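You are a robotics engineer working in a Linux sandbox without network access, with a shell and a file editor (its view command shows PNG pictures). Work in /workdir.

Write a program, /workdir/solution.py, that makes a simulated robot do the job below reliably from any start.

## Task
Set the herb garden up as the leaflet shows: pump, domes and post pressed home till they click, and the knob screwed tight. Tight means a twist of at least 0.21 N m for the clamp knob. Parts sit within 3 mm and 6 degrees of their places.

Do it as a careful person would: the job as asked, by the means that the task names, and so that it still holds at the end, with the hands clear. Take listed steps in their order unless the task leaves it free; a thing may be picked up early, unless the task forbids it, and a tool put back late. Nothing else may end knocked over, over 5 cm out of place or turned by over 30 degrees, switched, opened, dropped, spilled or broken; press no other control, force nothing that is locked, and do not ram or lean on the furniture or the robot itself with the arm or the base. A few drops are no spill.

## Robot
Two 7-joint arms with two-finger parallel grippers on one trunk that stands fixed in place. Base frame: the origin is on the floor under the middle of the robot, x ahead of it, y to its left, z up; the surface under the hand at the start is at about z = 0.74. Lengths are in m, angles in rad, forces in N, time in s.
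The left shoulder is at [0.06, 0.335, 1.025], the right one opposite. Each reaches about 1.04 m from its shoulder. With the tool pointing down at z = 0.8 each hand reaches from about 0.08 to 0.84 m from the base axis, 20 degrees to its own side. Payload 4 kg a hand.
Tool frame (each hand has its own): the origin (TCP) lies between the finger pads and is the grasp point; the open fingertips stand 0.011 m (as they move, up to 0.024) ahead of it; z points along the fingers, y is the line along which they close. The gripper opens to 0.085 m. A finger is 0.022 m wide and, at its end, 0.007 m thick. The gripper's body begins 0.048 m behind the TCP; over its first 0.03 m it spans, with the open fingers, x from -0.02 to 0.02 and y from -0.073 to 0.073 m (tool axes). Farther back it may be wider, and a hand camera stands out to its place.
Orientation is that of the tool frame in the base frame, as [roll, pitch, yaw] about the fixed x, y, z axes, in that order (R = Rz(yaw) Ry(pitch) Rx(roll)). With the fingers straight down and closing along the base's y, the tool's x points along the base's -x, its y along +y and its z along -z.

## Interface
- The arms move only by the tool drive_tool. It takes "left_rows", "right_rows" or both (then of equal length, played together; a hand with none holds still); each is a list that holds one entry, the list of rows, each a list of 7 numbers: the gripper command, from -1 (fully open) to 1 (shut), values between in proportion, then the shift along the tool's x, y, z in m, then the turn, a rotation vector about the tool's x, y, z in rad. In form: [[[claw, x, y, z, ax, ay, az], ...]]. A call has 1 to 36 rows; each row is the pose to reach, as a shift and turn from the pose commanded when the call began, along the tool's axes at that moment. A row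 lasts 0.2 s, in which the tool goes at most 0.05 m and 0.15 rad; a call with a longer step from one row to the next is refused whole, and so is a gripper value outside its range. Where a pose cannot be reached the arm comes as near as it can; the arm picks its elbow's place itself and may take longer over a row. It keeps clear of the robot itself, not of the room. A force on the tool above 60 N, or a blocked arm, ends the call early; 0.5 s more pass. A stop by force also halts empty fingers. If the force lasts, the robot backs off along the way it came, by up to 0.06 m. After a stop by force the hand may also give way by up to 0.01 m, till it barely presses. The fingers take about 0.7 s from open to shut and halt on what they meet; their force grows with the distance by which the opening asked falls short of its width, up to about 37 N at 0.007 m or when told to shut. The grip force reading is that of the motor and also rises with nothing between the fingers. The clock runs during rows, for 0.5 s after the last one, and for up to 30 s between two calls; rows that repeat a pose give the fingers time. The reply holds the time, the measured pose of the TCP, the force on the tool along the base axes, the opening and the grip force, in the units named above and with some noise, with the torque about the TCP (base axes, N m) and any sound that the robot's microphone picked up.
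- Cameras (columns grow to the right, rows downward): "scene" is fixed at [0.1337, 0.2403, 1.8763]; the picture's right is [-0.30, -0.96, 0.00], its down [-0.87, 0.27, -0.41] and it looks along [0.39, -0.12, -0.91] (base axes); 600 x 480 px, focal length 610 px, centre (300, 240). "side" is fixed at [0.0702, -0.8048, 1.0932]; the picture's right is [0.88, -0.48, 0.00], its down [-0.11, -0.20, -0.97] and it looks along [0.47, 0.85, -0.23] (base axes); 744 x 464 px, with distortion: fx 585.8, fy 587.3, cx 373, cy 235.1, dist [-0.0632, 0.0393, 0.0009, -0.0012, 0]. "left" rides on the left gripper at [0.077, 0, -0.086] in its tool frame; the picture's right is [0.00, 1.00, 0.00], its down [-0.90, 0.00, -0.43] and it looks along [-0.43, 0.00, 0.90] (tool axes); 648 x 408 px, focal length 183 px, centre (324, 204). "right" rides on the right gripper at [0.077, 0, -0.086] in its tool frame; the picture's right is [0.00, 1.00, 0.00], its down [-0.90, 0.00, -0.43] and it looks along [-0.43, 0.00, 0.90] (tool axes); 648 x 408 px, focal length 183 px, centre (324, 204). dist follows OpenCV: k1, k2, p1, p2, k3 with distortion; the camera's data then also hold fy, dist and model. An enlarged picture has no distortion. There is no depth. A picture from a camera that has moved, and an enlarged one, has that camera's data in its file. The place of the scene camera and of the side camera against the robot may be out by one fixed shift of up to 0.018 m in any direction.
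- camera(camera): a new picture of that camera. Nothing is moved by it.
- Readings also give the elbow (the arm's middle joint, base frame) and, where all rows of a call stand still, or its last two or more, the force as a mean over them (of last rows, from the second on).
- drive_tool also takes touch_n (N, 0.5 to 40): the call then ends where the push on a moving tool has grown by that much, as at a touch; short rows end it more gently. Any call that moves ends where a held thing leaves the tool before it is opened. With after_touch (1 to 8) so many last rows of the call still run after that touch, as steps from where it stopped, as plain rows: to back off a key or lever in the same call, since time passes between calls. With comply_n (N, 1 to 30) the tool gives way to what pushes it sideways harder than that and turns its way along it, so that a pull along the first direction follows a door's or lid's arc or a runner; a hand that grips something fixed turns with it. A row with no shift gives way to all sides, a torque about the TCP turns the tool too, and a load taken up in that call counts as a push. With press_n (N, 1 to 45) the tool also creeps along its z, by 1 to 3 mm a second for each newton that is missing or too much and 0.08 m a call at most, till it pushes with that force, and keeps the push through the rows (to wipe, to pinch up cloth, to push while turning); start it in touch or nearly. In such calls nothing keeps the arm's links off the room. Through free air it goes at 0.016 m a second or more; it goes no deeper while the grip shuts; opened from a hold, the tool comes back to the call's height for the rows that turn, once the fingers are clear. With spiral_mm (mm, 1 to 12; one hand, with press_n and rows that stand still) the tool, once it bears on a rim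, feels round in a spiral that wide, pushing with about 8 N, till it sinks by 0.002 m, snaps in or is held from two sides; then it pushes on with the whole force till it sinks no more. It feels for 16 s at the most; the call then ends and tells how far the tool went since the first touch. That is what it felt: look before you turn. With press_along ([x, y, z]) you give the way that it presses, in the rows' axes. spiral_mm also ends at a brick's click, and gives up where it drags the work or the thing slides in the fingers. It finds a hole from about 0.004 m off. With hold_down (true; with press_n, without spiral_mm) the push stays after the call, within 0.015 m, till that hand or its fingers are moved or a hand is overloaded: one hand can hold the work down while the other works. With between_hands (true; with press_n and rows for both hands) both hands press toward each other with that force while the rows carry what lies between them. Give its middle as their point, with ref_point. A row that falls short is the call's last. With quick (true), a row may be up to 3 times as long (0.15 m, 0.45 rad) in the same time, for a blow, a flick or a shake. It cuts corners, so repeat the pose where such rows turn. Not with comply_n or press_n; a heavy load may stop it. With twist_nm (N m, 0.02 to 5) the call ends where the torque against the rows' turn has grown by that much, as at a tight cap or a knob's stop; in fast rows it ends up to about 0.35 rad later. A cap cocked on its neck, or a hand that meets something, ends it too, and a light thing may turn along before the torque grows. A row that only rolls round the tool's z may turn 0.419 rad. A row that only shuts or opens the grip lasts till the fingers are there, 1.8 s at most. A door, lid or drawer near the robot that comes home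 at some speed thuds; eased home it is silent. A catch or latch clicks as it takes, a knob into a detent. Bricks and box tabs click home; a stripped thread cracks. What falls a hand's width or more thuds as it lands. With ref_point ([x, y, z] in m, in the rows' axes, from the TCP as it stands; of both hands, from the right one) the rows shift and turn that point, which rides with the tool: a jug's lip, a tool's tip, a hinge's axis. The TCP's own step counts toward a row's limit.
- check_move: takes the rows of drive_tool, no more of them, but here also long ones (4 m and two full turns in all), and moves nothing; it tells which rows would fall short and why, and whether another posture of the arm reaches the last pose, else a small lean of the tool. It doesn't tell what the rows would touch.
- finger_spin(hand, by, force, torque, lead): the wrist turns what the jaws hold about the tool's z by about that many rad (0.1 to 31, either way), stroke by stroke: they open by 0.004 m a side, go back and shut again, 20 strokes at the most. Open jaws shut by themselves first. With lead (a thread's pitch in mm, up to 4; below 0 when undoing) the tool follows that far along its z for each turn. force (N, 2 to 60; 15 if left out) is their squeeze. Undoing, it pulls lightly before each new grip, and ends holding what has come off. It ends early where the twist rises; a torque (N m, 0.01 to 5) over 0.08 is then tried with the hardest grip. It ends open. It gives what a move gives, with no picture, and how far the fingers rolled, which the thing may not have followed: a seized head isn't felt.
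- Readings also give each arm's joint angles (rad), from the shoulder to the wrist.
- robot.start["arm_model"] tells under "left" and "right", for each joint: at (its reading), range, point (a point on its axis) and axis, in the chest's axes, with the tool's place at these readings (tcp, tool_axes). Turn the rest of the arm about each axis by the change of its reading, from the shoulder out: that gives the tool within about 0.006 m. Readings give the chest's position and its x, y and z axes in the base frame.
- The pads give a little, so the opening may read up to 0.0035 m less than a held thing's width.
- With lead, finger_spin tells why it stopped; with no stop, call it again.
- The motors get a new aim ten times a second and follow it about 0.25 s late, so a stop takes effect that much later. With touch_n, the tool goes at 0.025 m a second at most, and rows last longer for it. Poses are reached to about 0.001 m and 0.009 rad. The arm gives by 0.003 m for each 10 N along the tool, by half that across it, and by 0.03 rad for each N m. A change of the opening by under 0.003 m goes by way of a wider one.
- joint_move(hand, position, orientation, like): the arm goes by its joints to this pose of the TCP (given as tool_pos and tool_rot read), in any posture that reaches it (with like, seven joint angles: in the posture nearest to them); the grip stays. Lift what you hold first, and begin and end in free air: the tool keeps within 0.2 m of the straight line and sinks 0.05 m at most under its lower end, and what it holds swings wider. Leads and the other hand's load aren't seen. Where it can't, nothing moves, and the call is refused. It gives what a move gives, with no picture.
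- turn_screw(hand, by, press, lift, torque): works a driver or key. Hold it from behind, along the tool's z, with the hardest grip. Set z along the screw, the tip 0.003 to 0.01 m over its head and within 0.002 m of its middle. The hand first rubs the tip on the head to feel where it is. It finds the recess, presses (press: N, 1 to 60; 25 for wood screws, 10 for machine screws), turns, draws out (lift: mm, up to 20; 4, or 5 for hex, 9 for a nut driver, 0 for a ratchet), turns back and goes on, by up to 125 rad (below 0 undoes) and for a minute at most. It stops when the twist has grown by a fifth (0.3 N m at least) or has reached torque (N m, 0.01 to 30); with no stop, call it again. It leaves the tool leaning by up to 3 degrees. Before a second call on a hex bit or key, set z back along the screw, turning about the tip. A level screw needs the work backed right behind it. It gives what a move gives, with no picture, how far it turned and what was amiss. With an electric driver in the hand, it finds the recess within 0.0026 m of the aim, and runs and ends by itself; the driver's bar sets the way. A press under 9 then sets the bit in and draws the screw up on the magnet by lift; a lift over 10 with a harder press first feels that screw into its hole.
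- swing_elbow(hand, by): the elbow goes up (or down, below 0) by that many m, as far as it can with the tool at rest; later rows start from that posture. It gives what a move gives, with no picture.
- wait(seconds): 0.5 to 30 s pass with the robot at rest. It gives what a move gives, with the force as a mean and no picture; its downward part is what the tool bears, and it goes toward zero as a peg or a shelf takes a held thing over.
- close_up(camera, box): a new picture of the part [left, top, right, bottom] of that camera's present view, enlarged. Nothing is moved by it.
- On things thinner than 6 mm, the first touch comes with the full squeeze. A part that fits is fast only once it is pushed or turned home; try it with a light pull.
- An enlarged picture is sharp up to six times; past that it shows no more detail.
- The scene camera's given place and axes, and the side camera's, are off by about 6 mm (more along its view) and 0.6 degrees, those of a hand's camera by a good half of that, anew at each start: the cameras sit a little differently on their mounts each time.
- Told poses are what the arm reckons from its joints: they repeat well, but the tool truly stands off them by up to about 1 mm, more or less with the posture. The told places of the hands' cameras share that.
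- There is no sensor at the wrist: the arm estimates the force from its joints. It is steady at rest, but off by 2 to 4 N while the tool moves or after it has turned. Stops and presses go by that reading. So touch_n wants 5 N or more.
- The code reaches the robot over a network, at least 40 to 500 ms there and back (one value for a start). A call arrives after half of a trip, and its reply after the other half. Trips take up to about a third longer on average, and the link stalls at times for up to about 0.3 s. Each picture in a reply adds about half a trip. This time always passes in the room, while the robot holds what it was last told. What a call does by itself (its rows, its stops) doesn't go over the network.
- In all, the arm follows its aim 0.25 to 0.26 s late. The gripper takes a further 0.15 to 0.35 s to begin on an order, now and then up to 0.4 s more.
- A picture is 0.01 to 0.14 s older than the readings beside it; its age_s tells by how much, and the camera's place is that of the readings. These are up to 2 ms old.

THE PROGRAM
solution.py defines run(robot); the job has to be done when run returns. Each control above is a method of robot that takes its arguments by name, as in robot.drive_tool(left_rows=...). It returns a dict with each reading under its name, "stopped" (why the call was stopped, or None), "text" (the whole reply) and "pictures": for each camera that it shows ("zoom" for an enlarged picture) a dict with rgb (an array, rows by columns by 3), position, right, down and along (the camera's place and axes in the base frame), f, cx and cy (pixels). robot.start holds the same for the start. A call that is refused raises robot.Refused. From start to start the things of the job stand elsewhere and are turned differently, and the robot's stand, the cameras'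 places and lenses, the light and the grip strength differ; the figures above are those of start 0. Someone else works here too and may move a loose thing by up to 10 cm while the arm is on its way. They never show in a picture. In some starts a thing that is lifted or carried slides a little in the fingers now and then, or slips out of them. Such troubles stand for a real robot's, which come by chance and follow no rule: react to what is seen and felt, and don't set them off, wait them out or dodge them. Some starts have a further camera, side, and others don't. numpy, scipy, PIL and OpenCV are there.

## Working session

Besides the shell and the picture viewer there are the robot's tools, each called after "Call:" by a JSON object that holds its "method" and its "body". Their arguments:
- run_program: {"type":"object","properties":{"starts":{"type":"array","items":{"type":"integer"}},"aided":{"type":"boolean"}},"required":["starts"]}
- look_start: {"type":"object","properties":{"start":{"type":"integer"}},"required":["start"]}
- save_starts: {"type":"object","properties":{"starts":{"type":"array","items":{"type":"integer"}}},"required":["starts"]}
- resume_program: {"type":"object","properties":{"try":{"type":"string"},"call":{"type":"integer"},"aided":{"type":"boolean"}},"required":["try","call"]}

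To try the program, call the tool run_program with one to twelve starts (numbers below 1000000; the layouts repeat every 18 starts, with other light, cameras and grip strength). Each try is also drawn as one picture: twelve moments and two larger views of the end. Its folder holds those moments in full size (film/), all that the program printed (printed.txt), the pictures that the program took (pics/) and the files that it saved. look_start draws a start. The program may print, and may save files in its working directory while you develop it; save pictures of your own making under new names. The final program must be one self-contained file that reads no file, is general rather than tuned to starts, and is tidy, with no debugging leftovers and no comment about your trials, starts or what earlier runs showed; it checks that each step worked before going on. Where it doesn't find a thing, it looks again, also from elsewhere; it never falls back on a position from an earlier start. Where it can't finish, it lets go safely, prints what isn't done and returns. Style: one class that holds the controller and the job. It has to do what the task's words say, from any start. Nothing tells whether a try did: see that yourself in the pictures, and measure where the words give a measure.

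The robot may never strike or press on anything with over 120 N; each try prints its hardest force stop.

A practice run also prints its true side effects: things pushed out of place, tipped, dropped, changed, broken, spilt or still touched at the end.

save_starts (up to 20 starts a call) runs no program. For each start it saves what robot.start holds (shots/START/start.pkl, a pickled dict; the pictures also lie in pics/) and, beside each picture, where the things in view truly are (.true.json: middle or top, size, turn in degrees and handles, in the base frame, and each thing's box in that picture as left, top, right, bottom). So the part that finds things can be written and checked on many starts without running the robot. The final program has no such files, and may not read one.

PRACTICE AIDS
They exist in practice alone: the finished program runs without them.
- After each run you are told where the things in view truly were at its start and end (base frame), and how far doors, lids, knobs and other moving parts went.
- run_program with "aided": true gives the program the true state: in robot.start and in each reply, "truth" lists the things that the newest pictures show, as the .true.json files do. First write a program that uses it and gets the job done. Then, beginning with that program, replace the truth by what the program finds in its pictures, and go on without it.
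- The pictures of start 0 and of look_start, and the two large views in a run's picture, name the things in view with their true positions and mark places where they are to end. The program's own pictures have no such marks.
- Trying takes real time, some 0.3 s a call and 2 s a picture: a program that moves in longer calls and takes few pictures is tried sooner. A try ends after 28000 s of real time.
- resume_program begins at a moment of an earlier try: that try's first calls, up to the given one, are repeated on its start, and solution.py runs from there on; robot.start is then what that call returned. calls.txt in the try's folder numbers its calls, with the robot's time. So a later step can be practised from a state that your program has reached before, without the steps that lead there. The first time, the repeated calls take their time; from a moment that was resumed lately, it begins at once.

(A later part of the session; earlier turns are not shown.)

```bash
cd /workdir && cat src/30_vision.py src/40_search.py src/45_plan.py
```

```text
# ---------------------------------------------------------------- pictures

def make_view(picture, mount=np.eye(4)):
    """A picture with its camera's pose (x right, y down, z along), corrected by the mount."""
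    frame = np.eye(4)
    axes = np.array([picture["right"], picture["down"], picture["along"]]).T
    frame[:3, :3] = Rotation.from_matrix(axes).as_matrix()
    frame[:3, 3] = picture["position"]
    frame = frame @ mount
    rgb = cv2.GaussianBlur(np.asarray(picture["rgb"], np.float32), (0, 0), 0.8)
    tones = tones_of(rgb)
    tones[..., 0] -= np.percentile(tones[::4, ::4, 0], 80)
    return Record(frame=frame, eye=frame[:3, 3], f=picture["f"], rgb=rgb, tones=tones, covers=[],
                  centre=np.array([picture["cx"], picture["cy"]]) - 0.5)


def covered(view, bodies):
    """The same view with further bodies that hide what is behind them."""
    return Record(**{**vars(view), "covers": view.covers + bodies})


def tones_of(rgb):
    """Brightness and two colour differences, on a scale that makes little of shadows."""
    red, green, blue = np.moveaxis(np.log(rgb + 40), -1, 0)
    return np.stack([(red + green + blue) / 3, 2 * (red - green), 2 * (green - blue)], axis=-1)


def project(view, points):
    local = (np.asarray(points) - view.eye) @ view.frame[:3, :3]
    return view.centre + view.f * local[..., :2] / np.maximum(local[..., 2:], 1e-3)


def in_picture(view, pixels, margin=2):
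    size = np.array(view.rgb.shape[1::-1])
    return np.all((pixels >= margin) & (pixels <= size - 1 - margin), axis=-1)


def sample(image, pixels):
    pixels = np.clip(pixels, -1e4, 1e4).astype(np.float32)
    return cv2.remap(image, pixels[..., 0], pixels[..., 1], cv2.INTER_LINEAR, borderMode=cv2.BORDER_REPLICATE)


def look_up(image, pixels):
    pixels = np.clip(np.rint(pixels).astype(int), 0, np.array(image.shape[1::-1]) - 1)
    return image[pixels[..., 1], pixels[..., 0]]


def visible_edges(view, body, frame, most=1500):
    """The points and tangents, in the body's axes, of its edges that the view should show."""
    to_eye = carry(inv(frame), view.eye) - body.points
    first, second = (np.sum(side * to_eye, axis=1) > 0 for side in body.sides)
    index = np.flatnonzero((first != second) | (body.sharp & first))
    index = index[::len(index) // most + 1]
    index = index[in_picture(view, project(view, carry(frame, body.points[index])))]
    for other, place in [(body, frame)] + view.covers:
        index = index[~hidden(other, place, carry(frame, body.points[index]), view.eye)]
    return body.points[index], body.tangents[index]


def edge_profiles(view, body, frame, pivot, reach):
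    """Edge strength across each visible edge point, and how six small moves of the pivot shift it.

    Offsets count in PROFILE steps to either side, which together span the reach at the body.
    """
    points, tangents = visible_edges(view, body, frame)
    if not len(points):
        return np.zeros((0, 2 * PROFILE + 1)), np.zeros((0, 6))
    world = carry(frame, points)
    pixels = project(view, world)
    along = project(view, carry(frame, points + 1e-4 * tangents)) - pixels
    along /= norm(along, axis=1, keepdims=True) + 1e-12
    across = along[:, ::-1] * (1, -1)
    step = reach / PROFILE * view.f / np.median((world - view.eye) @ view.frame[:3, 2])
    rates = np.empty((len(points), 6))
    for k, nudge in enumerate(np.eye(6) * 1e-5):
        moved = carry(pivot @ pose(nudge[:3], nudge[3:]) @ inv(pivot), world)
        rates[:, k] = np.sum((project(view, moved) - pixels) * across, axis=1) / (1e-5 * step)
    lines = pixels[:, None] + across[:, None] * (np.arange(-PROFILE, PROFILE + 1) * step)[:, None]
    colours = np.mean([sample(view.rgb, lines + along[:, None] * k) for k in (-3, -1.5, 0, 1.5, 3)], axis=0)
    blur = max(0.7 / step, 0.8)
    level = ndimage.gaussian_filter1d(colours, 4 * blur, axis=1, mode="nearest")
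    slope = ndimage.gaussian_filter1d(colours, blur, axis=1, order=1, mode="nearest")
    jump = slope * 2.5 * np.hypot(blur, 1.1 / step)
    return norm(tones_of(level + 0.01 * jump) - tones_of(level), axis=-1) * 100, rates


def ridges(strength):
    """Marks each profile's peaks with a weight that levels off for strong edges."""
    peak = strength >= ndimage.maximum_filter1d(strength, 3, axis=1)
    peak[:, [0, -1]] = False
    return peak * strength ** 2 / (strength ** 2 + FAINT_EDGE ** 2) * (0.75 + 0.25 * np.tanh(2 * strength))


def search_move(strength, rates, spread):
    """The small move, within about the spread, that lays most edge points on edges."""
    random = np.random.default_rng(0)
    marks, rows = ridges(strength), np.arange(len(rates))
    moves = np.vstack([np.zeros(6), random.uniform(-1, 1, (1500, 6)) * spread])
    for width, scatter in ((3.5, 0.2), (2.2, 0.1), (1.5, 0.04), (1.2, 0.0)):
        kernel = -0.5 * (np.arange(-9, 10)[None] / width) ** 2
        field = np.exp(ndimage.grey_dilation(np.log(marks + 1e-6), structure=kernel))
        offsets = np.clip(np.rint(moves @ rates.T).astype(int) + PROFILE, 0, 2 * PROFILE)
        scores = field[rows, offsets].mean(axis=1) - 0.01 * np.sum((moves / (spread + 1e-9)) ** 2, axis=1)
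        best = moves[np.argsort(-scores)[:25]]
        moves = np.vstack([best, np.repeat(best, 24, axis=0) + random.normal(size=(600, 6)) * spread * scatter])
    return best[0]


def nearest_edges(strength, expected, width):
    """For each profile, the place and the weight of the best edge near the expected offset."""
    offsets, rows = np.arange(-PROFILE, PROFILE + 1), np.arange(len(strength))
    merit = ridges(strength) * np.exp(-0.5 * ((offsets - expected[:, None]) / width) ** 2)
    index = np.clip(merit.argmax(axis=1), 1, 2 * PROFILE - 1)
    before, at, after = (strength[rows, index + k] for k in (-1, 0, 1))
    fraction = np.clip(0.5 * (before - after) / (before - 2 * at + after - 1e-9), -0.5, 0.5)
    return offsets[index] + fraction, merit[rows, index]


def fit(views, body, frame, spread, pivot=None, tolerance=0.5 * MM):
    """Lays the body's edges on those of the views; gives its pose and the share of edges found.

    The spread bounds the search: three shifts and three turns in the pivot's axes.
    """
    spread = np.array(spread, float)
    pivot = frame if pivot is None else pivot
    arms = np.abs(carry(inv(pivot) @ frame, body.corners)).max(axis=0)
    extent = spread[:3].max() + max(spread[3 + k] * np.delete(arms, k).max() for k in range(3))
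    scale = 1.0
    while True:
        reach = max(1.2 * extent * scale, 8 * tolerance)
        found = [edge_profiles(view, body, frame, pivot, reach) for view in views]
        strength, rates = (np.vstack(part) for part in zip(*found))
        if len(rates) < 8:
            return frame, 0.0
        move = search_move(strength, rates, spread * scale)
        width = max(tolerance / reach * PROFILE, 1.5)
        for _ in range(5):
            offsets, weights = nearest_edges(strength, rates @ move, width)
            scaled = rates * spread / width
            move = spread * np.linalg.solve((scaled.T * weights) @ scaled + 4 * np.eye(6),
                                            (scaled.T * weights) @ offsets / width)
        change = pivot @ pose(move[:3], move[3:]) @ inv(pivot)
        frame, pivot = change @ frame, change @ pivot
        if reach <= 8 * tolerance:
            return frame, float(weights.mean())
        scale *= 0.3


def solve_mount(sightings, landmark=np.eye(4)):
    """The error of a camera's mount, the landmark's pose and the bearing error that remains.

    A sighting is (view, body, pose as seen, true pose); a true pose of None stands for the
    landmark, whose pose is known only roughly and is solved for as well.
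    """
    def bearings(camera, frame, points):
        points = carry(inv(camera) @ frame, points)
        return points / norm(points, axis=1, keepdims=True)

    def misfits(x):
        mount = pose(x[:3], x[3:6])
        errors = [bearings(view.frame, seen, points)
                  - bearings(view.frame @ mount, landmark @ pose(x[6:9], x[9:]) if true is None else true, points)
                  for (view, _, seen, true), points in zip(sightings, outlines)]
        return np.concatenate([error.ravel() / len(error) ** 0.5 for error in errors] + [0.02 * x])

    outlines = [visible_edges(view, body, seen, most=200)[0] for view, body, seen, _ in sightings]
    result = least_squares(misfits, np.zeros(12), x_scale=0.01)
    x, error = result.x, norm(result.fun[:-12]) / len(sightings) ** 0.5
    return pose(x[:3], x[3:6]), landmark @ pose(x[6:9], x[9:]), error


# ---------------------------------------------------------------- finding parts

def colour_match(tones, colour):
    """From 0 to 1: how well tones go with a colour, under any likely light."""
    def ramp(values, none, full):
        return np.clip((values - none) / (full - none), 0, 1)

    brightness, reddish, yellowish = np.moveaxis(tones, -1, 0)
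    if colour == "green":
        return ramp(reddish, 0.0, -0.2) * ramp(yellowish, 0.0, 0.1)
    if colour == "blue":
        return ramp(yellowish, 0.0, -0.15) * ramp(reddish + yellowish, 0.0, -0.15)
    if colour == "dark":
        return (ramp(brightness, -0.25, -0.45) * ramp(reddish + yellowish, 1.25, 0.95)
                * ramp(np.minimum(reddish, yellowish), -0.35, -0.2))
    if colour == "pale":
        return ramp(brightness, -0.9, -0.6) * ramp(np.abs(reddish) + np.abs(yellowish), 0.75, 0.5)
    return np.ones_like(brightness)


def colour_share(view, kind, frame):
    """How much of a part at that pose has its colour, and how much of it is in sight at all."""
    points = carry(frame, kind.body.inside)
    points = points[in_picture(view, project(view, points))]
    for body, place in view.covers:
        points = points[~hidden(body, place, points, view.eye)]
    if not len(points):
        return 0.0, 0.0
    match = colour_match(sample(view.tones, project(view, points)[None]), kind.colour)
    return float(match.mean()), len(points) / len(kind.body.inside)


def free_pixels(view):
    """1 where the picture shows none of its covers, else 0."""
    free = np.ones(view.rgb.shape[:2], np.uint8)
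    for body, frame in view.covers:
        for solid in body.solids:
            pixels = np.clip(project(view, carry(frame, solid)), -1e4, 1e4)
            cv2.fillConvexPoly(free, cv2.convexHull(pixels.astype(np.int32)), 0)
    return cv2.erode(free, np.ones((5, 5)), borderValue=0).astype(np.float32)


def edge_fields(view, reach):
    """For eight directions: how clear an edge across that direction lies within reach of each pixel."""
    right, down = (cv2.Sobel(view.tones, cv2.CV_32F, k, 1 - k, scale=0.4) for k in (1, 0))
    xx, yy, xy = (np.sum(a * b, axis=-1) for a, b in ((right, right), (down, down), (right, down)))
    marks = (xx + yy) / (xx + yy + 4 * FAINT_EDGE ** 2 + 6 * np.median(xx + yy))
    angles = np.arctan2(2 * xy, xx - yy)
    disc = cv2.getStructuringElement(cv2.MORPH_ELLIPSE, (2 * int(0.7 * reach) + 1,) * 2)
    fields = np.array([cv2.GaussianBlur(cv2.dilate(marks * np.maximum(np.cos(angles - k * np.pi / 4), 0) ** 2, disc),
                                        (0, 0), 0.4 * reach) for k in range(8)])
    return fields - 0.5 * fields.mean(axis=0)


def pixel_indices(view, spots, points):
    """For each spot and each point shifted by it, the index of its pixel in the flattened picture."""
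    height, width = view.rgb.shape[:2]
    first, second = (np.float32(part @ view.frame[:3, :3]).T for part in (spots - view.eye, points))
    x, y, z = first[:, :, None] + second[:, None, :]
    scale = np.float32(view.f) / np.maximum(z, np.float32(MM))
    columns = np.clip(x * scale + np.float32(view.centre[0] + 0.5), 0, width - 1).astype(np.int32)
    rows = np.clip(y * scale + np.float32(view.centre[1] + 0.5), 0, height - 1).astype(np.int32)
    return rows * width + columns


def outline_scores(view, fields, free, body, frame, spots):
    """How well the body's outline meets edges when it is shifted to each of the spots."""
    scores = np.zeros(len(spots))
    cell = 0.15 * norm(spots.mean(axis=0) - view.eye)
    cells = np.floor(spots[:, :2] / cell) @ (1, 1000)
    for members in (cells == k for k in np.unique(cells)):
        middle = shifted(frame, spots[members].mean(axis=0))
        points, tangents = visible_edges(view, body, middle, most=120)
        if len(points) < 10:
            continue
        along = project(view, carry(middle, points + 1e-4 * tangents)) - project(view, carry(middle, points))
        directions = np.rint(np.arctan2(along[:, 0], -along[:, 1]) * 8 / np.pi).astype(int) % 8
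        pixels = pixel_indices(view, spots[members], carry(frame, points))
        weights = free.take(pixels)
        scores[members] = (np.sum(fields.take(directions * free.size + pixels) * weights, axis=1)
                           / np.maximum(weights.sum(axis=1), 0.8 * len(points)))
    return scores


def candidates(view, kind, rests, area, count):
    """Rough poses, well apart and the likeliest first, of such a part resting within the area."""
    step = grid_step(kind)
    spots = np.array(list(product(*(np.arange(low, high, step) for low, high in area), [0.0])))
    middle = carry(rests[0], kind.body.middle)
    spots = spots[in_picture(view, project(view, spots + middle))]
    if not len(spots):
        return []
    scale = view.f / np.median((spots + middle - view.eye) @ view.frame[:3, 2])
    free = free_pixels(view)
    tint = colour_match(view.tones, kind.colour) * free
    fields = edge_fields(view, max(0.6 * step * scale, 1.5))
    found = []
    for frame in rests:
        left, inside = spots, carry(frame, kind.body.inside)
        for points, needed in ((inside[:4], 0.2), (inside, 0.4)):
            pixels = pixel_indices(view, left, points)
            matched, seen = tint.take(pixels).mean(axis=1), free.take(pixels).mean(axis=1)
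            left = left[(seen >= needed) & (matched > (needed + 0.2) * seen)]
        if len(left):
            scores = outline_scores(view, fields, free, kind.body, frame, left)
            found += [(scores[i], shifted(frame, left[i])) for i in spaced_best(left, scores, count, 2 * step)]
    places = np.array([frame[:3, 3] for _, frame in found])
    return [found[i][1] for i in spaced_best(places, np.array([score for score, _ in found]), count, 2 * step)]


def grid_step(kind):
    return max(5 * MM, kind.body.radius / 14)


def turned_copies(kind, rest):
    """The resting pose at enough headings to meet any of them within a step of the grid."""
    symmetry = kind.symmetry if abs(rest[2, 2]) > 0.99 else 1
    radius = norm(carry(rest, kind.body.corners)[:, :2], axis=1).max()
    count = 1 if symmetry == ROUND else int(2 * np.pi / symmetry * radius / (1.5 * grid_step(kind))) + 1
    return [upright((0, 0, 0), 2 * np.pi * k / (count * symmetry)) @ rest for k in range(count)]


def resting_poses(kind):
    """The poses in which such a thing may stand at the table's origin; the leaflet faces the robot."""
    if kind.name == "leaflet":
        return [upright(TABLE * UP, yaw) for yaw in np.radians(np.arange(-120, -59, 5))]
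    return turned_copies(kind, pose(TABLE * UP))


def area_round(middle, reach):
    return np.clip(np.add.outer(middle, (-reach, reach)), WORK_AREA[:, :1], WORK_AREA[:, 1:])


def spaced_best(places, scores, count, gap):
    """The indices of the highest scores, leaving out places beside a better one."""
    scores, best = scores.copy(), []
    while len(best) < count and scores.max(initial=0) > 0.05:
        best.append(scores.argmax())
        scores[norm(places - places[best[-1]], axis=1) < gap] = 0
    return best


def settle(view, kind, frame, reach, whole=True):
    """Fits a resting part by sliding and turning it a little; gives its pose and a score up to 1."""
    symmetric = kind.symmetry == ROUND and abs(frame[2, 2]) > 0.99
    turn = 0 if symmetric else min(reach / kind.body.radius, 0.35)
    pivot = upright(carry(frame, kind.body.middle))
    tolerance = max(0.5 * MM, 1.2 * norm(frame[:3, 3] - view.eye) / view.f)
    frame, score = fit([view], kind.body, frame, (reach, reach, 0, 0, 0, turn), pivot, tolerance)
    share, in_sight = colour_share(view, kind, frame)
    return frame, score * min(share / 0.7, 1) * (min(in_sight / 0.6, 1) if whole else 1)


def search(view, kind, rests, area, count=1):
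    """Up to count parts of a kind within the area, clear of the view's covers, as (pose, score)."""
    rough = candidates(view, kind, rests, area, 2 * count + 4)
    hits = [settle(view, kind, frame, 1.5 * grid_step(kind)) for frame in rough]
    found, taken = [], list(view.covers)
    for frame, score in sorted(hits, key=lambda hit: -hit[1]):
        inside = carry(frame, kind.body.inside)
        if score > FOUND and all(distance_to(*other, inside).min() > -2 * MM for other in taken):
            found.append((frame, score))
            taken.append((kind.body, frame))
    return found[:count]


# ---------------------------------------------------------------- planning

def excess(values, easy, limit):
    """A cost that is 0 up to the easy value, 1 at the limit and infinite beyond it."""
    share = np.maximum((values - easy) / (limit - easy), 0)
    return np.where(share > 1, np.inf, share ** 2)


def strain(hand, tools):
    """How hard each tool pose is for the arm with its elbow up; infinite where it is out of reach."""
    tools = np.reshape(tools, (-1, 4, 4))
    arm = tools[:, :3, 3] - WRIST_TO_TCP * tools[:, :3, 2] - SHOULDERS[hand]
    length, azimuth = norm(arm, axis=1), np.arctan2(arm[:, 1], arm[:, 0])
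    droop = np.arccos(np.clip((FOREARM ** 2 + length ** 2 - UPPER_ARM ** 2) / (2 * FOREARM * length), -1, 1))
    slope = np.arcsin(arm[:, 2] / length) - droop
    forearm = np.c_[np.cos(slope) * np.cos(azimuth), np.cos(slope) * np.sin(azimuth), np.sin(slope)]
    x, y, z = np.einsum("ni,nij->jn", forearm, tools[:, :3, :3])
    bend, roll = np.arccos(np.clip(z, -1, 1)), np.abs(np.arctan2(y, x))
    return (2 * excess(length, 0.67, 0.727) + excess(length, 0.34, 0.27) + excess(roll, 0.8, 2.4)
            + excess(bend, 1.7, 1.95) + excess(bend, 0.5, 0.2))


def hand_balls(opening, load=None):
    """The hand, and the part that it holds, as balls (x, y, z, radius) in the tool's axes."""
    points = [gripper(opening).corners, gripper(opening).points]
    if load:
        outline = load.part.kind.body.points
        points.append(carry(load.hold, outline[::len(outline) // 150 + 1]))
    return np.vstack([np.pad(np.vstack(points), ((0, 0), (0, 1))), HAND_BALLS])


def clearances(balls, tools, obstacles):
    """For each tool pose, the balls' clearance from the table and then from each obstacle."""
    tools = np.reshape(tools, (-1, 4, 4))
    centres = balls[:, :3] @ tools[:, :3, :3].transpose(0, 2, 1) + tools[:, None, :3, 3]
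    radii = np.broadcast_to(balls[:, 3], centres.shape[:2])
    result = [np.minimum((centres[..., 2] - radii).min(axis=1) - TABLE, AMPLE)]
    for body, frame in obstacles:
        near = np.abs(carry(inv(frame), centres) - body.middle) - body.half < (radii + AMPLE)[..., None]
        near = near.all(axis=-1)
        gaps = np.full(near.shape, AMPLE)
        if near.any():
            gaps[near] = distance_to(body, frame, centres[near]) - radii[near]
        result.append(gaps.min(axis=1, initial=AMPLE))
    return np.array(result).T


def effort(hand, tools, opening, obstacles, lift):
    """The cost of working at each tool pose and of coming down to it from the height of lift."""
    costs = (strain(hand, tools) + strain(hand, raised(tools, lift))) / 2
    able = np.isfinite(costs)
    gaps = clearances(hand_balls(opening), tools[able], obstacles)
    costs[able] += np.where(gaps[:, 0] < MM, np.inf, 2 * excess(gaps[:, 1:], 12 * MM, 0.5 * MM).sum(axis=1))
    return costs


def grasps(kind, frame, grip):
    """The tool poses that take a part by that grip, and a cost that grows with the fingers' lean."""
    if grip.axis is None:
        headings = np.arange(ROUND) * 2 * np.pi / ROUND
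        if abs(frame[2, 2]) < 0.9:
            headings = np.arctan2(frame[1, 2], frame[0, 2]) + np.array([0, np.pi])
    else:
        x, y, z = frame[:3, grip.axis]
        headings = np.arctan2(x, -y) + np.array([0, np.pi] if abs(z) < 0.25 else [])
    tools, costs = [], []
    for heading, tilt in product(headings, np.radians([-25, -12, 0, 12, 25, 37, 50, 65])):
        tool = tool_pose(carry(frame, grip.point), heading, tilt)
        sine, _, cosine = tool[:3, :3].T @ frame[:3, 2] * (1, 1, -1)
        lean = np.arctan2(abs(sine), cosine)
        aside = np.clip(11 * MM - (grip.below - 4 * MM * cosine) / (abs(sine) + 1e-6), 0, 6 * MM)
        depth = np.clip((grip.below - (11 * MM - aside) * abs(sine)) / max(cosine, 0.1), 2 * MM, 14 * MM)
        tool = tool @ pose((aside * np.sign(sine), 0, depth - fingertip(grip.width)))
        balls = hand_balls(grip.width + WIDER_TO_LEAVE)
        if lean <= grip.lean and clearances(balls[balls[:, 2] < -0.04], tool, [(kind.body, frame)])[0, 1] > 2 * MM:
            tools.append(tool)
            costs.append(grip.cost + lean ** 2 * 24 * MM / grip.below)
    return np.reshape(tools, (-1, 4, 4)), np.array(costs)


def best_transfer(part, targets, obstacles, lift, surcharges=0.0):
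    """The cheapest hand, grasp and target with which to bring a part to one of the target poses."""
    options, best = [], None
    for grip in part.kind.grips:
        tools, own = grasps(part.kind, part.frame, grip)
        for hand in SIDES:
            costs = own + effort(hand, tools, grip.width + WIDER_TO_TAKE, obstacles, HOVER)
            options += [(cost, hand, grip, tool) for cost, tool in zip(costs, tools) if np.isfinite(cost)]
    for cost, hand, grip, tool in sorted(options, key=lambda option: option[0]):
        if best and cost >= best.cost:
            break
        hold = inv(tool) @ part.frame
        costs = cost + surcharges + effort(hand, targets @ inv(hold), grip.width + WIDER_TO_LEAVE, obstacles, lift)
        if costs.min() < (best.cost if best else np.inf):
            best = Record(part=part, hand=hand, grip=grip, hold=hold, target=targets[costs.argmin()], cost=costs.min())
    return best


def turned(frame, count):
    """A pose and its copies, turned evenly about its own z axis."""
    return np.array([frame @ upright((0, 0, 0), 2 * np.pi * k / count) for k in range(count)])


def route(hand, start, goal, balls, obstacles, step):
    """Tool poses from start to goal, round the shoulder and over the obstacles; None if there is no way."""
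    shoulder = SHOULDERS[hand] * (1, 1, 0)

    def encode(tool):
        x, y, z = tool[:3, 3] - shoulder
        azimuth, heading = np.arctan2(y, x), heading_of(tool)
        lean = turn_of(inv(tool_pose((0, 0, 0), heading)) @ tool)
        return np.array([np.hypot(x, y), azimuth, z, wrap(heading - azimuth), *lean])

    def decode(state):
        radius, azimuth, z, heading = state[:4]
        position = shoulder + (radius * np.cos(azimuth), radius * np.sin(azimuth), z)
        return tool_pose(position, azimuth + heading) @ pose(turn=state[4:])

    def aloft(state, height, lean):
        state = np.r_[state[:2], max(height, state[2]), state[3], lean * state[4:]]
        while state[0] > 0.45 and np.isinf(strain(hand, decode(state))[0]):
            state[0] -= 0.01
        return state

    def leg(first, second):
        turn = abs(second[1] + second[3] - first[1] - first[3]) + norm(second[4:] - first[4:])
        length = norm((second - first)[:3] * (1, max(first[0], second[0]), 1))
        count = int(max(length / step, turn / 0.13) + 0.999)
        return [decode(first + (second - first) * k / count) for k in range(1, count + 1)]

    first, last = encode(start), encode(goal)
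    wanted = 0.8 * clearances(balls, [start, goal], obstacles).min(axis=0)
    best, least_lack = None, 10 * MM
    for height, lean in product(np.arange(max(first[2], last[2]), 1.3, 0.03), (1, 0)):
        states = [first, aloft(first, height, lean), aloft(last, height, lean), last]
        tools = [tool for pair in zip(states, states[1:]) for tool in leg(*pair)] + [goal]
        lack = np.max(wanted - clearances(balls, tools, obstacles).min(axis=0))
        if lack < least_lack and np.isfinite(strain(hand, tools[2:])).all():
            best, least_lack = tools, lack
            if lack <= MM:
                break
    return best
```

```bash
cd /workdir && cat devtail.py build.sh dev.py; ls runs | tail -5; ls runs/012_start4; wc runs/012_start4/log.txt; grep -v '^      ' runs/012_start4/log.txt | grep -v '^ *settle' | cut -c1-170 | head -150
```

```text
# ======================= dev logging =======================
import sys, time, functools
np.set_printoptions(precision=3, suppress=True, linewidth=200)
_G = {'truth': [], 'n': 0}
def _p(f): return '[%.1f %.1f %.1f|y%.1f l%.1f]' % (*(f[:3, 3] / MM), np.degrees(yaw_of(f)), np.degrees(lean_of(f)))
def _d(f): return '(%.1f %.1f %.1f|%.1f %.1f %.1f)' % (*(f[:3, 3] / MM), *np.degrees(turn_of(f)))
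def _true(name, body, f):
    if name == 'tank': body = TANK
    c = carry(f, body.middle); L = [t for t in _G['truth'] if t['name'].split()[-1] == name]
    if not L: return ''
    t = min(L, key=lambda t: norm(c - t['centre'])); e = (c - t['centre']) / MM; k = KINDS[name].symmetry if name in KINDS else 4
    return ' ERR(%.1f %.1f %.1f%s tilt%s)' % (*e, ' y%.1f' % np.degrees(wrap((yaw_of(f) - np.radians(t['yaw'])) * k) / k) if k < ROUND else '', t['tilt'])
class _R:
    def __init__(s, r): s._r = r; s.start = r.start; s.Refused = r.Refused
    def __getattr__(s, n):
        def f(**kw):
            r = getattr(s._r, n)(**kw); _G['n'] += 1
            if r.get('pictures'): _G['truth'] = r.get('truth', []); _G['pic'] = _G['n']
            if 'time' in r: _G['t'] = r['time']
            if n not in ('camera', 'close_up'):
                h = kw.get('hand') or [k[:-5] for k in kw if k.endswith('_rows')][0]
                x = [l[:150] for l in r['text'].split('\n') if not l.startswith(('left_', 'right_', 'time', 'chest')) and 'joints allow' not in l]
                print('      #%d t%.1f %s %s' % (_G['n'], r['time'], h[0], n[:5]), len(kw.get(h + '_rows', [[]])[0]), kw.get('touch_n', ''), r[h + '_tool_pos'], 'F', r[h + '_contact_force'], 'w', r[h + '_grip_width'], 'q', np.round(r[h + '_joint angles'], 1), *x)
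            return r
        return f
def _wrap(name, before=None, after=None):
    fn = getattr(Gardener, name)
    def g(self, *a, **k):
        c = before(self, *a) if before else None
        r = fn(self, *a, **k)
        if after: after(self, r, c, *a)
        return r
    setattr(Gardener, name, g)
_names = {id(v): k for k, v in list(globals().items()) if isinstance(v, Record) and hasattr(v, 'solids')}
_fit, _settle, _search, _bt, _sm = fit, settle, search, best_transfer, solve_mount
def fit(views, body, frame, *a, **k):
    r = _fit(views, body, frame, *a, **k); n = _names.get(id(body), 'tank').lower()
    if not _G.get('quiet'): print('   fit', n, 'pic', _G.get('pic'), '%.2f' % r[1], _d(inv(frame) @ r[0]), _true(n, body, r[0]))
    return r
def settle(view, kind, frame, *a, **k):
    q = _G.get('quiet'); _G['quiet'] = 1; r = _settle(view, kind, frame, *a, **k); _G['quiet'] = q
    if not q: print('   settle', kind.name, 'pic', _G.get('pic'), '%.2f' % r[1], 'col %.2f %.2f' % colour_share(view, kind, r[0]), _d(inv(frame) @ r[0]), _true(kind.name, kind.body, r[0]))
    return r
def search(view, kind, *a, **k):
    t = time.process_time(); _G['quiet'] = 1; r = _search(view, kind, *a, **k); _G['quiet'] = 0
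    print('   search', kind.name, 'pic', _G.get('pic'), *['%.2f%s' % (s, _p(f)) for f, s in r], '%.1fs' % (time.process_time() - t)); return r
def best_transfer(part, *a):
    t = time.process_time(); r = _bt(part, *a)
    if r:
        g = part.frame @ inv(r.hold); e = r.target @ inv(r.hold)
        print('  PLAN', part.kind.name, _p(part.frame), r.hand, 'grip', r.grip.point / MM, 'head %.0f>%.0f tilt %.0f>%.0f' % tuple(np.degrees([heading_of(g), heading_of(e), np.arcsin(g[2, 0]), np.arcsin(e[2, 0])])), 'to', _p(r.target), 'cost %.1f %.1fs' % (r.cost, time.process_time() - t), '#%d' % _G['n'])
    else: print('  PLAN', part.kind.name, _p(part.frame), 'NONE')
    return r
def solve_mount(*a):
    r = _sm(*a); print('  MOUNT', _d(r[0]), 'err %.2f' % (r[2] * 1000)); return r
_wrap('push_home', None, lambda s, r, c, step, seat, *a: print('  PUSH', step.kind.name, r, 'click', s.clicked, 'off', _d(inv(seat) @ s.tool(s.load.hand) @ s.load.hold), '#%d t%.0f' % (_G['n'], _G['t'])))
_wrap('trim', None, lambda s, r, c, hand, goal, *a: print('     trim', _d(inv(goal) @ s.tool(hand))))
_wrap('take', None, lambda s, r, c, t: print('  TAKE', r, 'w %.1f' % (s.width(t.hand) / MM)))
def run(robot):
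    out = sys.stdout; sys.stdout = open('log.txt', 'w', buffering=1)
    g = Gardener(_R(robot))
    try: g.run()
    finally: print('END left', [s.kind.name for s in g.to_do], 'tight', g.tight, 'cpu %.0f' % time.process_time()); sys.stdout = out
#!/bin/sh
cd /workdir; cat src/*.py > solution.py; [ "$1" = dev ] && cat devtail.py >> solution.py; python -c "import solution" && wc -l solution.py
import os; os.environ["OPENBLAS_NUM_THREADS"]="1"; os.environ["OMP_NUM_THREADS"]="1"
import glob,json,os,sys
from PIL import Image
for _f in sorted(glob.glob('/workdir/src/*.py')): exec(compile(open(_f).read(),_f,'exec'))
np.set_printoptions(precision=4,suppress=True,linewidth=170)
CAMF=np.eye(4); CAMF[:3,3]=[0.0768,0,-0.0865]; CAMF[:3,:3]=Rotation.from_matrix(np.array([[0,1,0],[-0.90283,0,-0.43],[-0.43,0,0.90283]]).T).as_matrix()
def pic(f):
    p=json.load(open(f[:-4]+'.json')); p['rgb']=np.array(Image.open(f).convert('RGB')); return p
def draw(view,items,k=2,crop=False,gamma=1):
    im=cv2.resize((255*(view.rgb/255)**gamma).astype(np.uint8),None,fx=k,fy=k,interpolation=cv2.INTER_CUBIC); A=[]
    for (body,fr),c in zip(items,[(255,0,0),(0,255,255),(255,255,0),(255,0,255)]*9):
        P,_=visible_edges(view,body,fr)
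        for u in (project(view,carry(fr,P))+0.5)*k-0.5: cv2.circle(im,(int(u[0]*16),int(u[1]*16)),12,c,-1,cv2.LINE_AA,4); A.append(u)
    if crop and A:
        lo=np.maximum(np.min(A,0)-30,0).astype(int); hi=(np.max(A,0)+30).astype(int); im=im[lo[1]:hi[1],lo[0]:hi[0]]
    return im
def sheet(ims,out,cols=3,size=(640,400),labels=None):
    rows=(len(ims)+cols-1)//cols; M=np.zeros((rows*size[1],cols*size[0],3),np.uint8)
    for i,im in enumerate(ims):
        s=min(size[0]/im.shape[1],size[1]/im.shape[0]); im=cv2.resize(im,(int(im.shape[1]*s),int(im.shape[0]*s)),interpolation=cv2.INTER_AREA if s<1 else cv2.INTER_CUBIC)
        y,x=(i//cols)*size[1],(i%cols)*size[0]; M[y:y+im.shape[0],x:x+im.shape[1]]=im
        if labels: cv2.putText(M,str(labels[i]),(x+3,y+14),0,0.5,(255,0,255),1,cv2.LINE_AA)
    Image.fromarray(M).save(out)
def backp(view,uv,fr=np.eye(4),axis=2,val=0):
    "pixel -> point (mm) on plane axis=val (mm) of frame fr"
    e=carry(inv(fr),view.eye); d=fr[:3,:3].T@view.frame[:3,:3]@np.r_[(np.array(uv)-view.centre)/view.f,1]
    return ((e+d*(val*MM-e[axis])/d[axis])/MM).round(2)
def rect(view,fr,a0,a1,b0,b1,val,axis=2,ppm=8,grid=5,stretch=True):
    "rectified picture of a plane of frame fr with mm ticks"
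    a=np.arange(a0,a1,1/ppm); b=np.arange(b1,b0,-1/ppm); A,B=np.meshgrid(a,b); L=[A,B]; L.insert(axis,np.full_like(A,val))
    im=sample(view.rgb,project(view,carry(fr,np.stack(L,-1)*MM)))
    if stretch: lo,hi=np.percentile(im,[1,99]); im=np.clip((im-lo)/(hi-lo),0,1)**stretch*255
    im=np.ascontiguousarray(im.astype(np.uint8))
    for x in range(int(np.ceil(a0/grid))*grid,int(a1),grid):
        u=int(round((x-a0)*ppm)); cv2.putText(im,str(x),(u-8,im.shape[0]-4),0,0.35,(255,0,255),1,cv2.LINE_AA)
        for y in range(int(np.ceil(b0/grid))*grid,int(b1),grid):
            v=int(round((b1-y)*ppm)); cv2.drawMarker(im,(u,v),(255,0,0),0,3); cv2.putText(im,str(y),(0,v+4),0,0.35,(255,0,255),1)
    return im
def peaks(view,fr,p0,p1,thr=0.02,w=2):
    "edge positions (mm) along a line in frame fr"
    p0=np.array(p0,float);p1=np.array(p1,float); n=int(norm(p1-p0)*10); ax=np.argmax(abs(p1-p0))
    P=p0+(p1-p0)*np.linspace(0,1,n+1)[:,None]; uv=project(view,carry(fr,P*MM)); d=uv[-1]-uv[0]; ppm=norm(d)/n; d/=norm(d)
    c=np.mean([sample(view.rgb,(uv+k*d[::-1]*(1,-1))[None]) for k in range(-w,w+1)],0)[0]; s=max(0.7/ppm,1)
    lv=ndimage.gaussian_filter1d(c,4*s,axis=0); g=ndimage.gaussian_filter1d(c,s,axis=0,order=1)*2.5*np.hypot(s,1.1/ppm)
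    m=norm(tones_of(lv+.01*g)-tones_of(lv),axis=-1)*100
    return ' '.join('%.1f(%.2f)'%(P[i,ax],m[i]) for i in range(2,n-1) if m[i]>thr and m[i]==m[max(0,i-4):i+5].max())
def mosaic(files):
    P=[pic(f) for f in files]; p=dict(P[0]); p['rgb']=np.vstack([np.hstack([P[0]['rgb'],P[1]['rgb']]),np.hstack([P[2]['rgb'],P[3]['rgb']])]); return p
OFFS={'tank':.0185,'hood':.030}
def true_things(T):
    out=[]
    for t in T:
        n=t['name'].split()[-1]; f=upright([*t['centre'][:2],t['foot_top_z'][0]],np.radians(t['yaw']))@pose((0,-OFFS.get(n,0),0)); out.append((n,f))
    return out
def scene_of(s):
    if s<=10: return mosaic(sorted(glob.glob(f'runs/010_start{s}/pics/*zoom.png'))[4:]), json.load(open(f'runs/010_start{s}/truth.json'))
    P=[pic(f) for f in sorted(glob.glob(f'runs/011_start{s}/pics/*zoom.png'))[2:6]]; p=dict(P[0]); im=np.zeros((952,1190,3),np.uint8)
    for q in P:
        x,y=int(round(p['cx']-q['cx'])),int(round(p['cy']-q['cy'])); im[y:y+480,x:x+600]=q['rgb']
    p['rgb']=im; return p, json.load(open(f'runs/011_start{s}/truth.json'))
011_start15
011_start16
011_start17
011_start7
012_start4
calls.txt
film
film.png
log.txt
pics
printed.txt
solution.py
  757 15405 82395 runs/012_start4/log.txt
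   search leaflet pic 11 0.75[866.1 89.2 740.0|y-89.8 l0.0] 1.6s
   search tank pic 11 0.67[704.0 87.8 740.0|y-82.9 l0.0] 2.5s
   search tank pic 13 0.72[701.2 74.3 740.0|y-83.3 l0.0] 1.8s
   fit tank pic 13 0.52 (-0.7 -0.1 -0.6|-0.1 0.5 -0.0)  ERR(-1.3 -4.1 -0.7 y-0.4 tilt0)
   search tank pic 15 0.61[699.6 77.9 740.0|y-83.2 l0.0] 2.9s
   fit tank pic 15 0.59 (-0.4 0.8 -5.6|-0.0 0.1 -0.1)  ERR(-1.9 -0.5 -5.6 y-0.3 tilt0)
   search tank pic 17 0.68[700.8 82.9 740.0|y-83.3 l0.0] 1.1s
   fit tank pic 17 0.57 (-1.0 1.3 -2.7|0.2 -0.3 -0.2)  ERR(-0.5 5.3 -2.7 y-0.4 tilt0)
   fit shut_fingers pic 18 0.86 (-6.5 1.5 4.7|-0.0 -0.1 -0.4) 
  MOUNT (-1.4 -3.7 -5.7|-0.1 -0.0 -0.0) err 0.92
   search tank pic 21 0.65[704.3 80.1 740.0|y-82.8 l0.0] 2.3s
   fit tank pic 21 0.49 (2.9 -1.1 5.4|0.1 -0.2 -0.5)  ERR(1.1 -1.6 5.5 y-0.3 tilt0)
   search tank pic 23 0.63[703.1 81.0 740.0|y-82.9 l0.0] 1.8s
   fit tank pic 23 0.54 (0.6 -1.1 3.2|0.0 -0.3 -0.2)  ERR(-0.3 1.7 3.2 y-0.1 tilt0)
   search tank pic 25 0.73[702.0 80.8 740.0|y-83.1 l0.0] 1.5s
   fit tank pic 25 0.56 (0.2 -0.2 0.8|0.1 -0.1 -0.1)  ERR(-0.7 1.9 0.9 y-0.2 tilt0)
   fit shut_fingers pic 26 0.84 (1.2 0.7 -0.2|0.2 0.0 0.3) 
  MOUNT (-1.2 1.2 1.7|0.0 0.3 0.0) err 0.87
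   search tank pic 32 0.67[704.0 87.8 740.0|y-82.9 l0.0] 1.6s
   fit tank pic 32 0.74 (0.9 -3.2 10.9|0.7 -0.1 -0.1)  ERR(-1.9 7.8 11.2 y-0.1 tilt0)
  MOUNT (5.4 -4.8 9.3|-0.4 0.1 0.1) err 0.19
   search leaflet pic 32 0.74[859.2 75.3 740.0|y-89.7 l0.0] 1.6s
   search deck pic 32 0.87[491.6 423.4 740.0|y82.9 l0.0] 1.4s
   search hood pic 32 0.84[664.0 456.6 740.0|y-108.8 l0.0] 2.1s
   search pump pic 32 0.70[525.6 118.9 740.0|y93.5 l0.0] 0.8s
   search knob pic 32 0.66[533.0 215.1 740.0|y-0.0 l0.0] 0.4s
   search basket pic 32 0.76[399.1 -234.7 740.0|y-0.0 l0.0] 0.74[570.7 -80.1 740.0|y-0.0 l0.0] 0.73[772.4 -345.5 740.0|y-0.0 l0.0] 0.9s
   search dome pic 32 0.70[464.1 -120.7 740.0|y-0.0 l0.0] 0.68[779.8 -104.5 740.0|y-0.0 l0.0] 0.64[442.9 128.1 740.0|y-0.0 l0.0] 0.7s
   search plug pic 32 0.81[721.3 -219.0 740.0|y-0.0 l0.0] 0.80[913.9 -212.3 740.0|y-0.0 l0.0] 0.77[484.7 -266.1 740.0|y-0.0 l0.0] 0.7s
   search packed post pic 32 0.74[799.5 273.8 740.0|y84.1 l0.0] 1.8s
  PLAN pump [525.6 118.9 740.0|y93.5 l0.0] left grip [ 0.  0. 15.] head 4>7 tilt 0>0 to [697.6 116.6 748.0|y96.9 l0.0] cost 0.3 0.1s #32
     trim (-0.1 0.4 0.3|0.1 -0.0 -0.3)
  TAKE True w 31.9
   fit pump pic 44 0.83 (-0.1 0.4 -0.3|0.3 0.2 -0.0)  ERR(-1.0 -0.2 -0.6 y-0.3 tilt0)
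   fit pump pic 44 0.82 (-0.1 0.6 -0.6|0.6 0.3 0.0)  ERR(-1.2 -0.2 -0.9 y-0.3 tilt0)
     trim (0.5 0.1 -0.6|-0.2 0.1 0.2)
     trim (0.4 -0.8 -0.0|-0.2 -0.2 0.0)
  PUSH pump True click True off (-0.0 0.2 -0.7|-0.1 0.1 -0.0) #53 t132
   fit pump pic 57 0.85 (-0.1 -0.4 0.9|1.4 0.3 0.4)  ERR(0.3 0.1 0.9 y0.7 tilt0)
  PLAN deck [491.6 423.4 740.0|y82.9 l0.0] left grip [38.  0.  7.] head -7>6 tilt 0>0 to [702.7 78.7 808.0|y96.3 l0.0] cost 0.2 0.0s #57
     trim (-0.1 -0.4 0.3|-0.1 0.2 -0.1)
  TAKE True w 34.7
   fit deck pic 67 0.78 (0.4 0.7 -0.5|0.4 0.1 -0.1)  ERR(0.0 0.1 -0.4 y0.2 tilt0)
   fit deck pic 67 0.79 (0.8 0.8 -0.7|0.4 0.3 0.1)  ERR(-0.1 0.6 -0.6 y0.3 tilt0)
     trim (0.5 0.0 0.2|0.0 -0.1 -0.1)
     trim (-0.0 -0.1 -0.2|-0.1 -0.3 -0.1)
  PUSH deck True click False off (0.4 -0.2 -0.7|0.1 0.1 0.1) #76 t164
   fit deck pic 80 0.72 (0.6 -0.6 -0.5|1.5 -0.0 0.0)  ERR(0.1 0.2 -0.5 y-0.4 tilt0)
  PLAN basket [772.4 -345.5 740.0|y-0.0 l0.0] right grip [ 0.  0. 45.] head 15>22 tilt 12>12 to [712.2 3.0 784.0|y6.5 l0.0] cost 1.2 0.3s #80
     trim (-0.2 0.5 -0.1|0.0 -0.1 -0.2)
  TAKE True w 42.5
   fit basket pic 92 0.76 (0.0 -0.2 -0.9|-0.6 1.1 -0.1)  ERR(-0.9 -0.1 0.2 tilt0)
   fit basket pic 92 0.76 (-0.2 -0.3 -1.1|-0.7 1.3 -0.1)  ERR(-1.0 -0.1 -0.0 tilt0)
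   fit deck pic 92 0.72 (-0.2 0.2 -0.0|0.0 0.0 -0.1)  ERR(-1.2 0.8 -0.0 y0.1 tilt0)
     trim (-0.1 -0.7 -0.3|-0.0 0.1 -0.2)
     trim (0.0 -0.0 -0.7|-0.2 0.1 0.3)
  PUSH basket True click False off (0.2 0.5 -0.7|-0.1 -0.1 0.2) #100 t209
   fit basket pic 104 0.83 (-0.8 0.5 -0.7|-0.4 1.1 -0.1)  ERR(-1.2 -0.0 -0.7 tilt0)
  PLAN basket [399.1 -234.7 740.0|y-0.0 l0.0] left grip [ 0.  0. 45.] head -30>-53 tilt 12>12 to [702.6 79.6 784.0|y-22.8 l0.0] cost 1.0 1.2s #104
     trim (-0.0 0.3 0.5|-0.2 -0.2 0.0)
  TAKE True w 42.5
   fit basket pic 116 0.74 (-0.4 0.4 -1.3|1.0 1.1 -0.1)  ERR(-1.2 0.5 -1.1 tilt0)
   fit basket pic 116 0.75 (-0.7 0.6 -1.6|1.1 1.4 -0.1)  ERR(-1.3 0.7 -1.5 tilt0)
   fit deck pic 116 0.84 (-0.2 0.3 0.0|0.0 0.0 0.1)  ERR(0.2 0.2 -0.0 y-0.3 tilt0)
     trim (0.1 0.4 0.1|0.2 0.2 0.1)
     trim (0.4 -0.1 -0.4|0.2 0.1 0.1)
  PUSH basket True click False off (0.1 -0.6 -1.3|-0.1 0.2 0.4) #123 t259
   fit basket pic 127 0.84 (-0.6 0.6 -1.4|0.5 0.9 -0.0)  ERR(-0.8 0.6 -1.4 tilt0)
  PLAN basket [571.3 -80.0 740.0|y-0.0 l0.0] left grip [ 0.  0. 45.] head 0>-53 tilt 0>0 to [695.2 154.5 784.0|y-53.4 l0.0] cost 1.0 1.1s #127
     trim (0.2 -0.0 0.3|-0.0 -0.0 0.3)
  TAKE True w 41.8
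   fit basket pic 139 0.65 (-0.2 0.0 -0.9|0.1 0.1 0.1)  ERR(-0.7 0.6 -0.8 tilt0)
   fit basket pic 139 0.67 (-2.6 -0.1 -2.1|-0.0 2.0 0.1)  ERR(-1.7 1.9 -2.0 tilt0)
   fit deck pic 139 0.78 (0.1 0.3 0.0|0.0 0.0 0.0)  ERR(0.2 0.1 -0.0 y-0.2 tilt0)
     trim (0.3 0.5 -0.3|0.3 0.0 0.1)
     trim (-0.1 -0.3 -0.4|0.1 -0.1 0.1)
  PUSH basket True click False off (-0.4 -0.2 -0.6|0.0 0.1 -0.1) #146 t293
   fit basket pic 150 0.84 (-1.6 -0.2 -1.4|0.1 1.1 -0.0)  ERR(-0.7 1.3 -1.4 tilt0)
  PLAN plug [484.8 -265.7 740.0|y-0.0 l0.0] right grip [ 0.  0. 53.] head -30>22 tilt 12>12 to [712.8 2.7 788.0|y51.7 l0.0] cost 2.0 0.5s #150
     trim (0.2 -0.3 -0.1|-0.2 0.1 -0.2)
  TAKE True w 32.9
   fit plug pic 161 0.64 (1.0 -0.0 -0.4|0.1 -0.9 -0.0)  ERR(-0.8 0.4 0.9 tilt0)
   fit plug pic 161 0.64 (0.9 0.1 -1.2|0.1 -1.0 -0.0)  ERR(-0.9 0.3 0.0 tilt0)
   fit basket pic 161 0.77 (-0.4 -0.3 0.0|0.0 0.0 0.0)  ERR(-0.9 0.6 -0.0 tilt0)
     trim (0.1 -0.4 0.4|0.1 -0.2 0.4)
     trim (-0.3 -0.4 0.6|-0.3 -0.5 -0.2)
  PUSH plug True click False off (0.7 -0.8 0.0|-0.0 -0.2 0.1) #168 t335
   fit plug pic 172 0.54 (-0.2 0.4 6.3|-0.1 1.2 -0.0)  ERR(-0.1 0.2 6.3 tilt0)
  PLAN plug [721.5 -216.8 740.0|y-0.0 l0.0] right grip [ 0.  0. 53.] head -15>37 tilt 25>25 to [703.0 79.6 788.0|y52.1 l0.0] cost 2.1 0.2s #172
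     trim (0.1 -0.2 -0.1|-0.1 0.1 -0.2)
  TAKE True w 32.5
   fit plug pic 182 0.58 (0.3 -0.4 -0.5|-0.3 0.1 0.0)  ERR(-0.3 0.5 -0.0 tilt0)
   fit plug pic 182 0.55 (-1.2 0.2 3.4|0.7 3.4 -0.0)  ERR(-0.2 0.7 3.8 tilt0)
   fit basket pic 182 0.80 (-0.3 0.5 -0.0|0.0 0.0 -0.0)  ERR(-0.8 0.5 -0.0 tilt0)
     trim (0.6 0.1 -0.6|-0.0 -0.0 -0.4)
     trim (-0.7 -0.0 -0.4|0.1 -0.0 0.1)
  PUSH plug True click False off (0.4 -0.3 -0.0|0.1 -0.0 -0.0) #190 t369
   fit plug pic 194 0.62 (0.2 0.4 11.6|1.2 2.7 -0.0)  ERR(0.3 0.5 11.6 tilt0)
  PLAN plug [912.9 -211.7 740.0|y-0.0 l0.0] right grip [ 0.  0. 53.] head 15>22 tilt 37>37 to [694.2 154.5 788.0|y7.2 l0.0] cost 3.3 0.1s #194
     trim (0.5 0.1 -0.0|0.2 -0.1 -0.0)
  TAKE True w 32.9
   fit plug pic 208 0.52 (-0.1 0.0 -0.3|-0.0 0.1 0.0)  ERR(-0.8 1.5 -0.4 tilt1)
   fit plug pic 208 0.51 (7.8 2.2 8.9|1.9 -7.1 0.0)  ERR(3.4 3.2 8.6 tilt1)
   fit basket pic 208 0.73 (1.1 -0.9 -0.0|0.0 0.0 -0.0)  ERR(-0.4 0.9 -0.0 tilt0)
     trim (-0.1 -0.5 0.4|0.3 0.2 -0.3)
     trim (0.5 0.7 -0.0|-0.0 -0.3 0.2)
  PUSH plug True click False off (0.8 0.9 -0.5|0.2 -0.3 -0.2) #215 t407
   fit plug pic 219 0.58 (0.5 0.5 11.9|0.4 -0.4 -0.0)  ERR(-1.1 0.2 11.9 tilt0)
  PLAN dome [469.9 -120.5 740.0|y-0.0 l0.0] left grip [ 0.  0. 17.] head -15>-23 tilt 12>12 to [713.5 4.2 823.0|y-8.2 l0.0] cost 0.4 0.5s #219
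     trim (0.3 0.5 0.1|0.1 0.0 -0.1)
  TAKE True w 50.5
   fit dome pic 232 0.55 (1.7 -0.5 0.1|0.0 0.2 0.0)  ERR(2.8 -0.8 0.5 tilt0)
   fit dome pic 232 0.72 (-2.1 0.6 -2.0|1.1 3.9 0.0)  ERR(0.4 0.2 -1.7 tilt0)
   fit basket pic 232 0.70 (-0.9 -0.1 -0.0|0.0 0.0 -0.0)  ERR(-0.3 0.1 -0.0 tilt0)
     trim (0.3 0.5 0.7|0.1 0.0 0.3)
     trim (0.1 0.2 -1.0|-0.0 -0.1 0.1)
  PUSH dome True click True off (1.2 -0.4 -2.6|0.1 -0.7 -0.2) #241 t458
   fit dome pic 246 0.75 (0.2 -0.1 -3.1|0.5 -0.3 -0.0)  ERR(-0.2 0.9 -3.1 tilt0)
  PLAN dome [780.7 -106.2 740.0|y-0.0 l0.0] right grip [ 0.  0. 17.] head 45>67 tilt 25>25 to [704.0 78.7 823.0|y21.7 l0.0] cost 0.6 0.1s #246
     trim (-0.1 0.3 0.5|0.1 -0.1 0.1)
  TAKE True w 50.5
   fit dome pic 258 0.63 (-0.6 -0.5 -1.1|0.2 0.1 -0.1)  ERR(-0.4 1.1 -1.6 tilt1)
   fit dome pic 258 0.65 (-0.5 -0.6 -2.1|0.5 -1.0 -0.1)  ERR(-0.6 0.9 -2.6 tilt1)
   fit basket pic 258 0.69 (-0.1 0.1 -0.0|0.0 0.0 0.0)  ERR(-0.9 0.4 -0.0 tilt0)
     trim (0.3 0.7 -0.4|-0.2 -0.2 0.0)
     trim (-0.1 0.3 0.2|-0.2 -0.2 0.1)
  PUSH dome True click True off (-0.5 -0.2 -1.8|0.3 0.0 -0.1) #268 t505
   fit dome pic 272 0.69 (-0.7 0.6 -2.3|1.4 -0.5 0.0)  ERR(-0.7 0.2 -2.3 tilt0)
  PLAN dome [449.3 127.8 740.0|y-0.0 l0.0] left grip [ 0.  0. 17.] head -15>-22 tilt -0>-0 to [693.8 154.6 823.0|y-7.4 l0.0] cost 0.2 0.6s #272
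     trim (0.7 -0.1 -0.4|0.2 0.2 0.2)
  TAKE True w 50.5
   fit dome pic 288 0.53 (1.8 -0.5 -0.7|0.2 0.1 0.0)  ERR(4.3 -1.9 -0.1 tilt1)
   fit dome pic 288 0.63 (-4.8 1.2 -2.7|1.7 5.5 -0.0)  ERR(-0.2 -0.1 -2.2 tilt1)
   fit basket pic 288 0.70 (0.7 0.0 -0.0|0.0 0.0 -0.0)  ERR(-0.1 0.3 -0.0 tilt0)
     trim (0.1 0.3 -0.3|-0.4 0.0 -0.0)
     trim (0.7 -0.1 -0.4|0.3 0.0 0.0)
  PUSH dome True click True off (0.6 0.3 -2.9|0.5 -0.1 0.0) #299 t557
   fit dome pic 303 0.78 (0.8 0.4 -1.5|0.9 4.0 -0.0)  ERR(0.1 0.1 -1.6 tilt0)
  PLAN tank [703.5 78.5 740.0|y-83.4 l0.0] left grip [ 0. 70. 68.] head 7>7 tilt 25>25 to [555.8 52.5 740.0|y-83.4 l0.0] cost 1.0 0.0s #303
     trim (-0.6 -0.0 0.3|-0.0 -0.1 -0.1)
  TAKE True w 36.0
  PLAN post [799.5 273.8 746.0|y84.1 l0.0] left grip [  0.   0. 158.] head -6>7 tilt 25>25 to [626.6 62.2 785.0|y96.6 l0.0] cost 0.4 0.0s #319
     trim (-0.2 0.0 0.9|-0.4 0.1 0.1)
  TAKE True w 20.1
   fit post pic 333 0.72 (0.8 -1.0 0.4|0.2 -0.3 0.1)  ERR(-1.1 -0.2 -0.3 y-0.6 tilt1)
   fit post pic 333 0.74 (1.7 -2.1 -4.7|-0.2 -0.7 0.3)  ERR(-0.7 0.2 -5.4 y-0.3 tilt1)
     trim (0.2 0.5 -0.4|0.1 -0.1 0.1)
     trim (0.3 -0.3 -0.4|0.1 0.3 0.1)
  PUSH post False click False off (0.7 -1.0 34.4|-0.6 -0.3 0.0) #342 t618
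   fit post pic 345 0.76 (-0.0 -0.2 0.1|-0.1 -0.0 0.0)  ERR(-0.9 -0.2 -0.1 y-0.3 tilt0)
```

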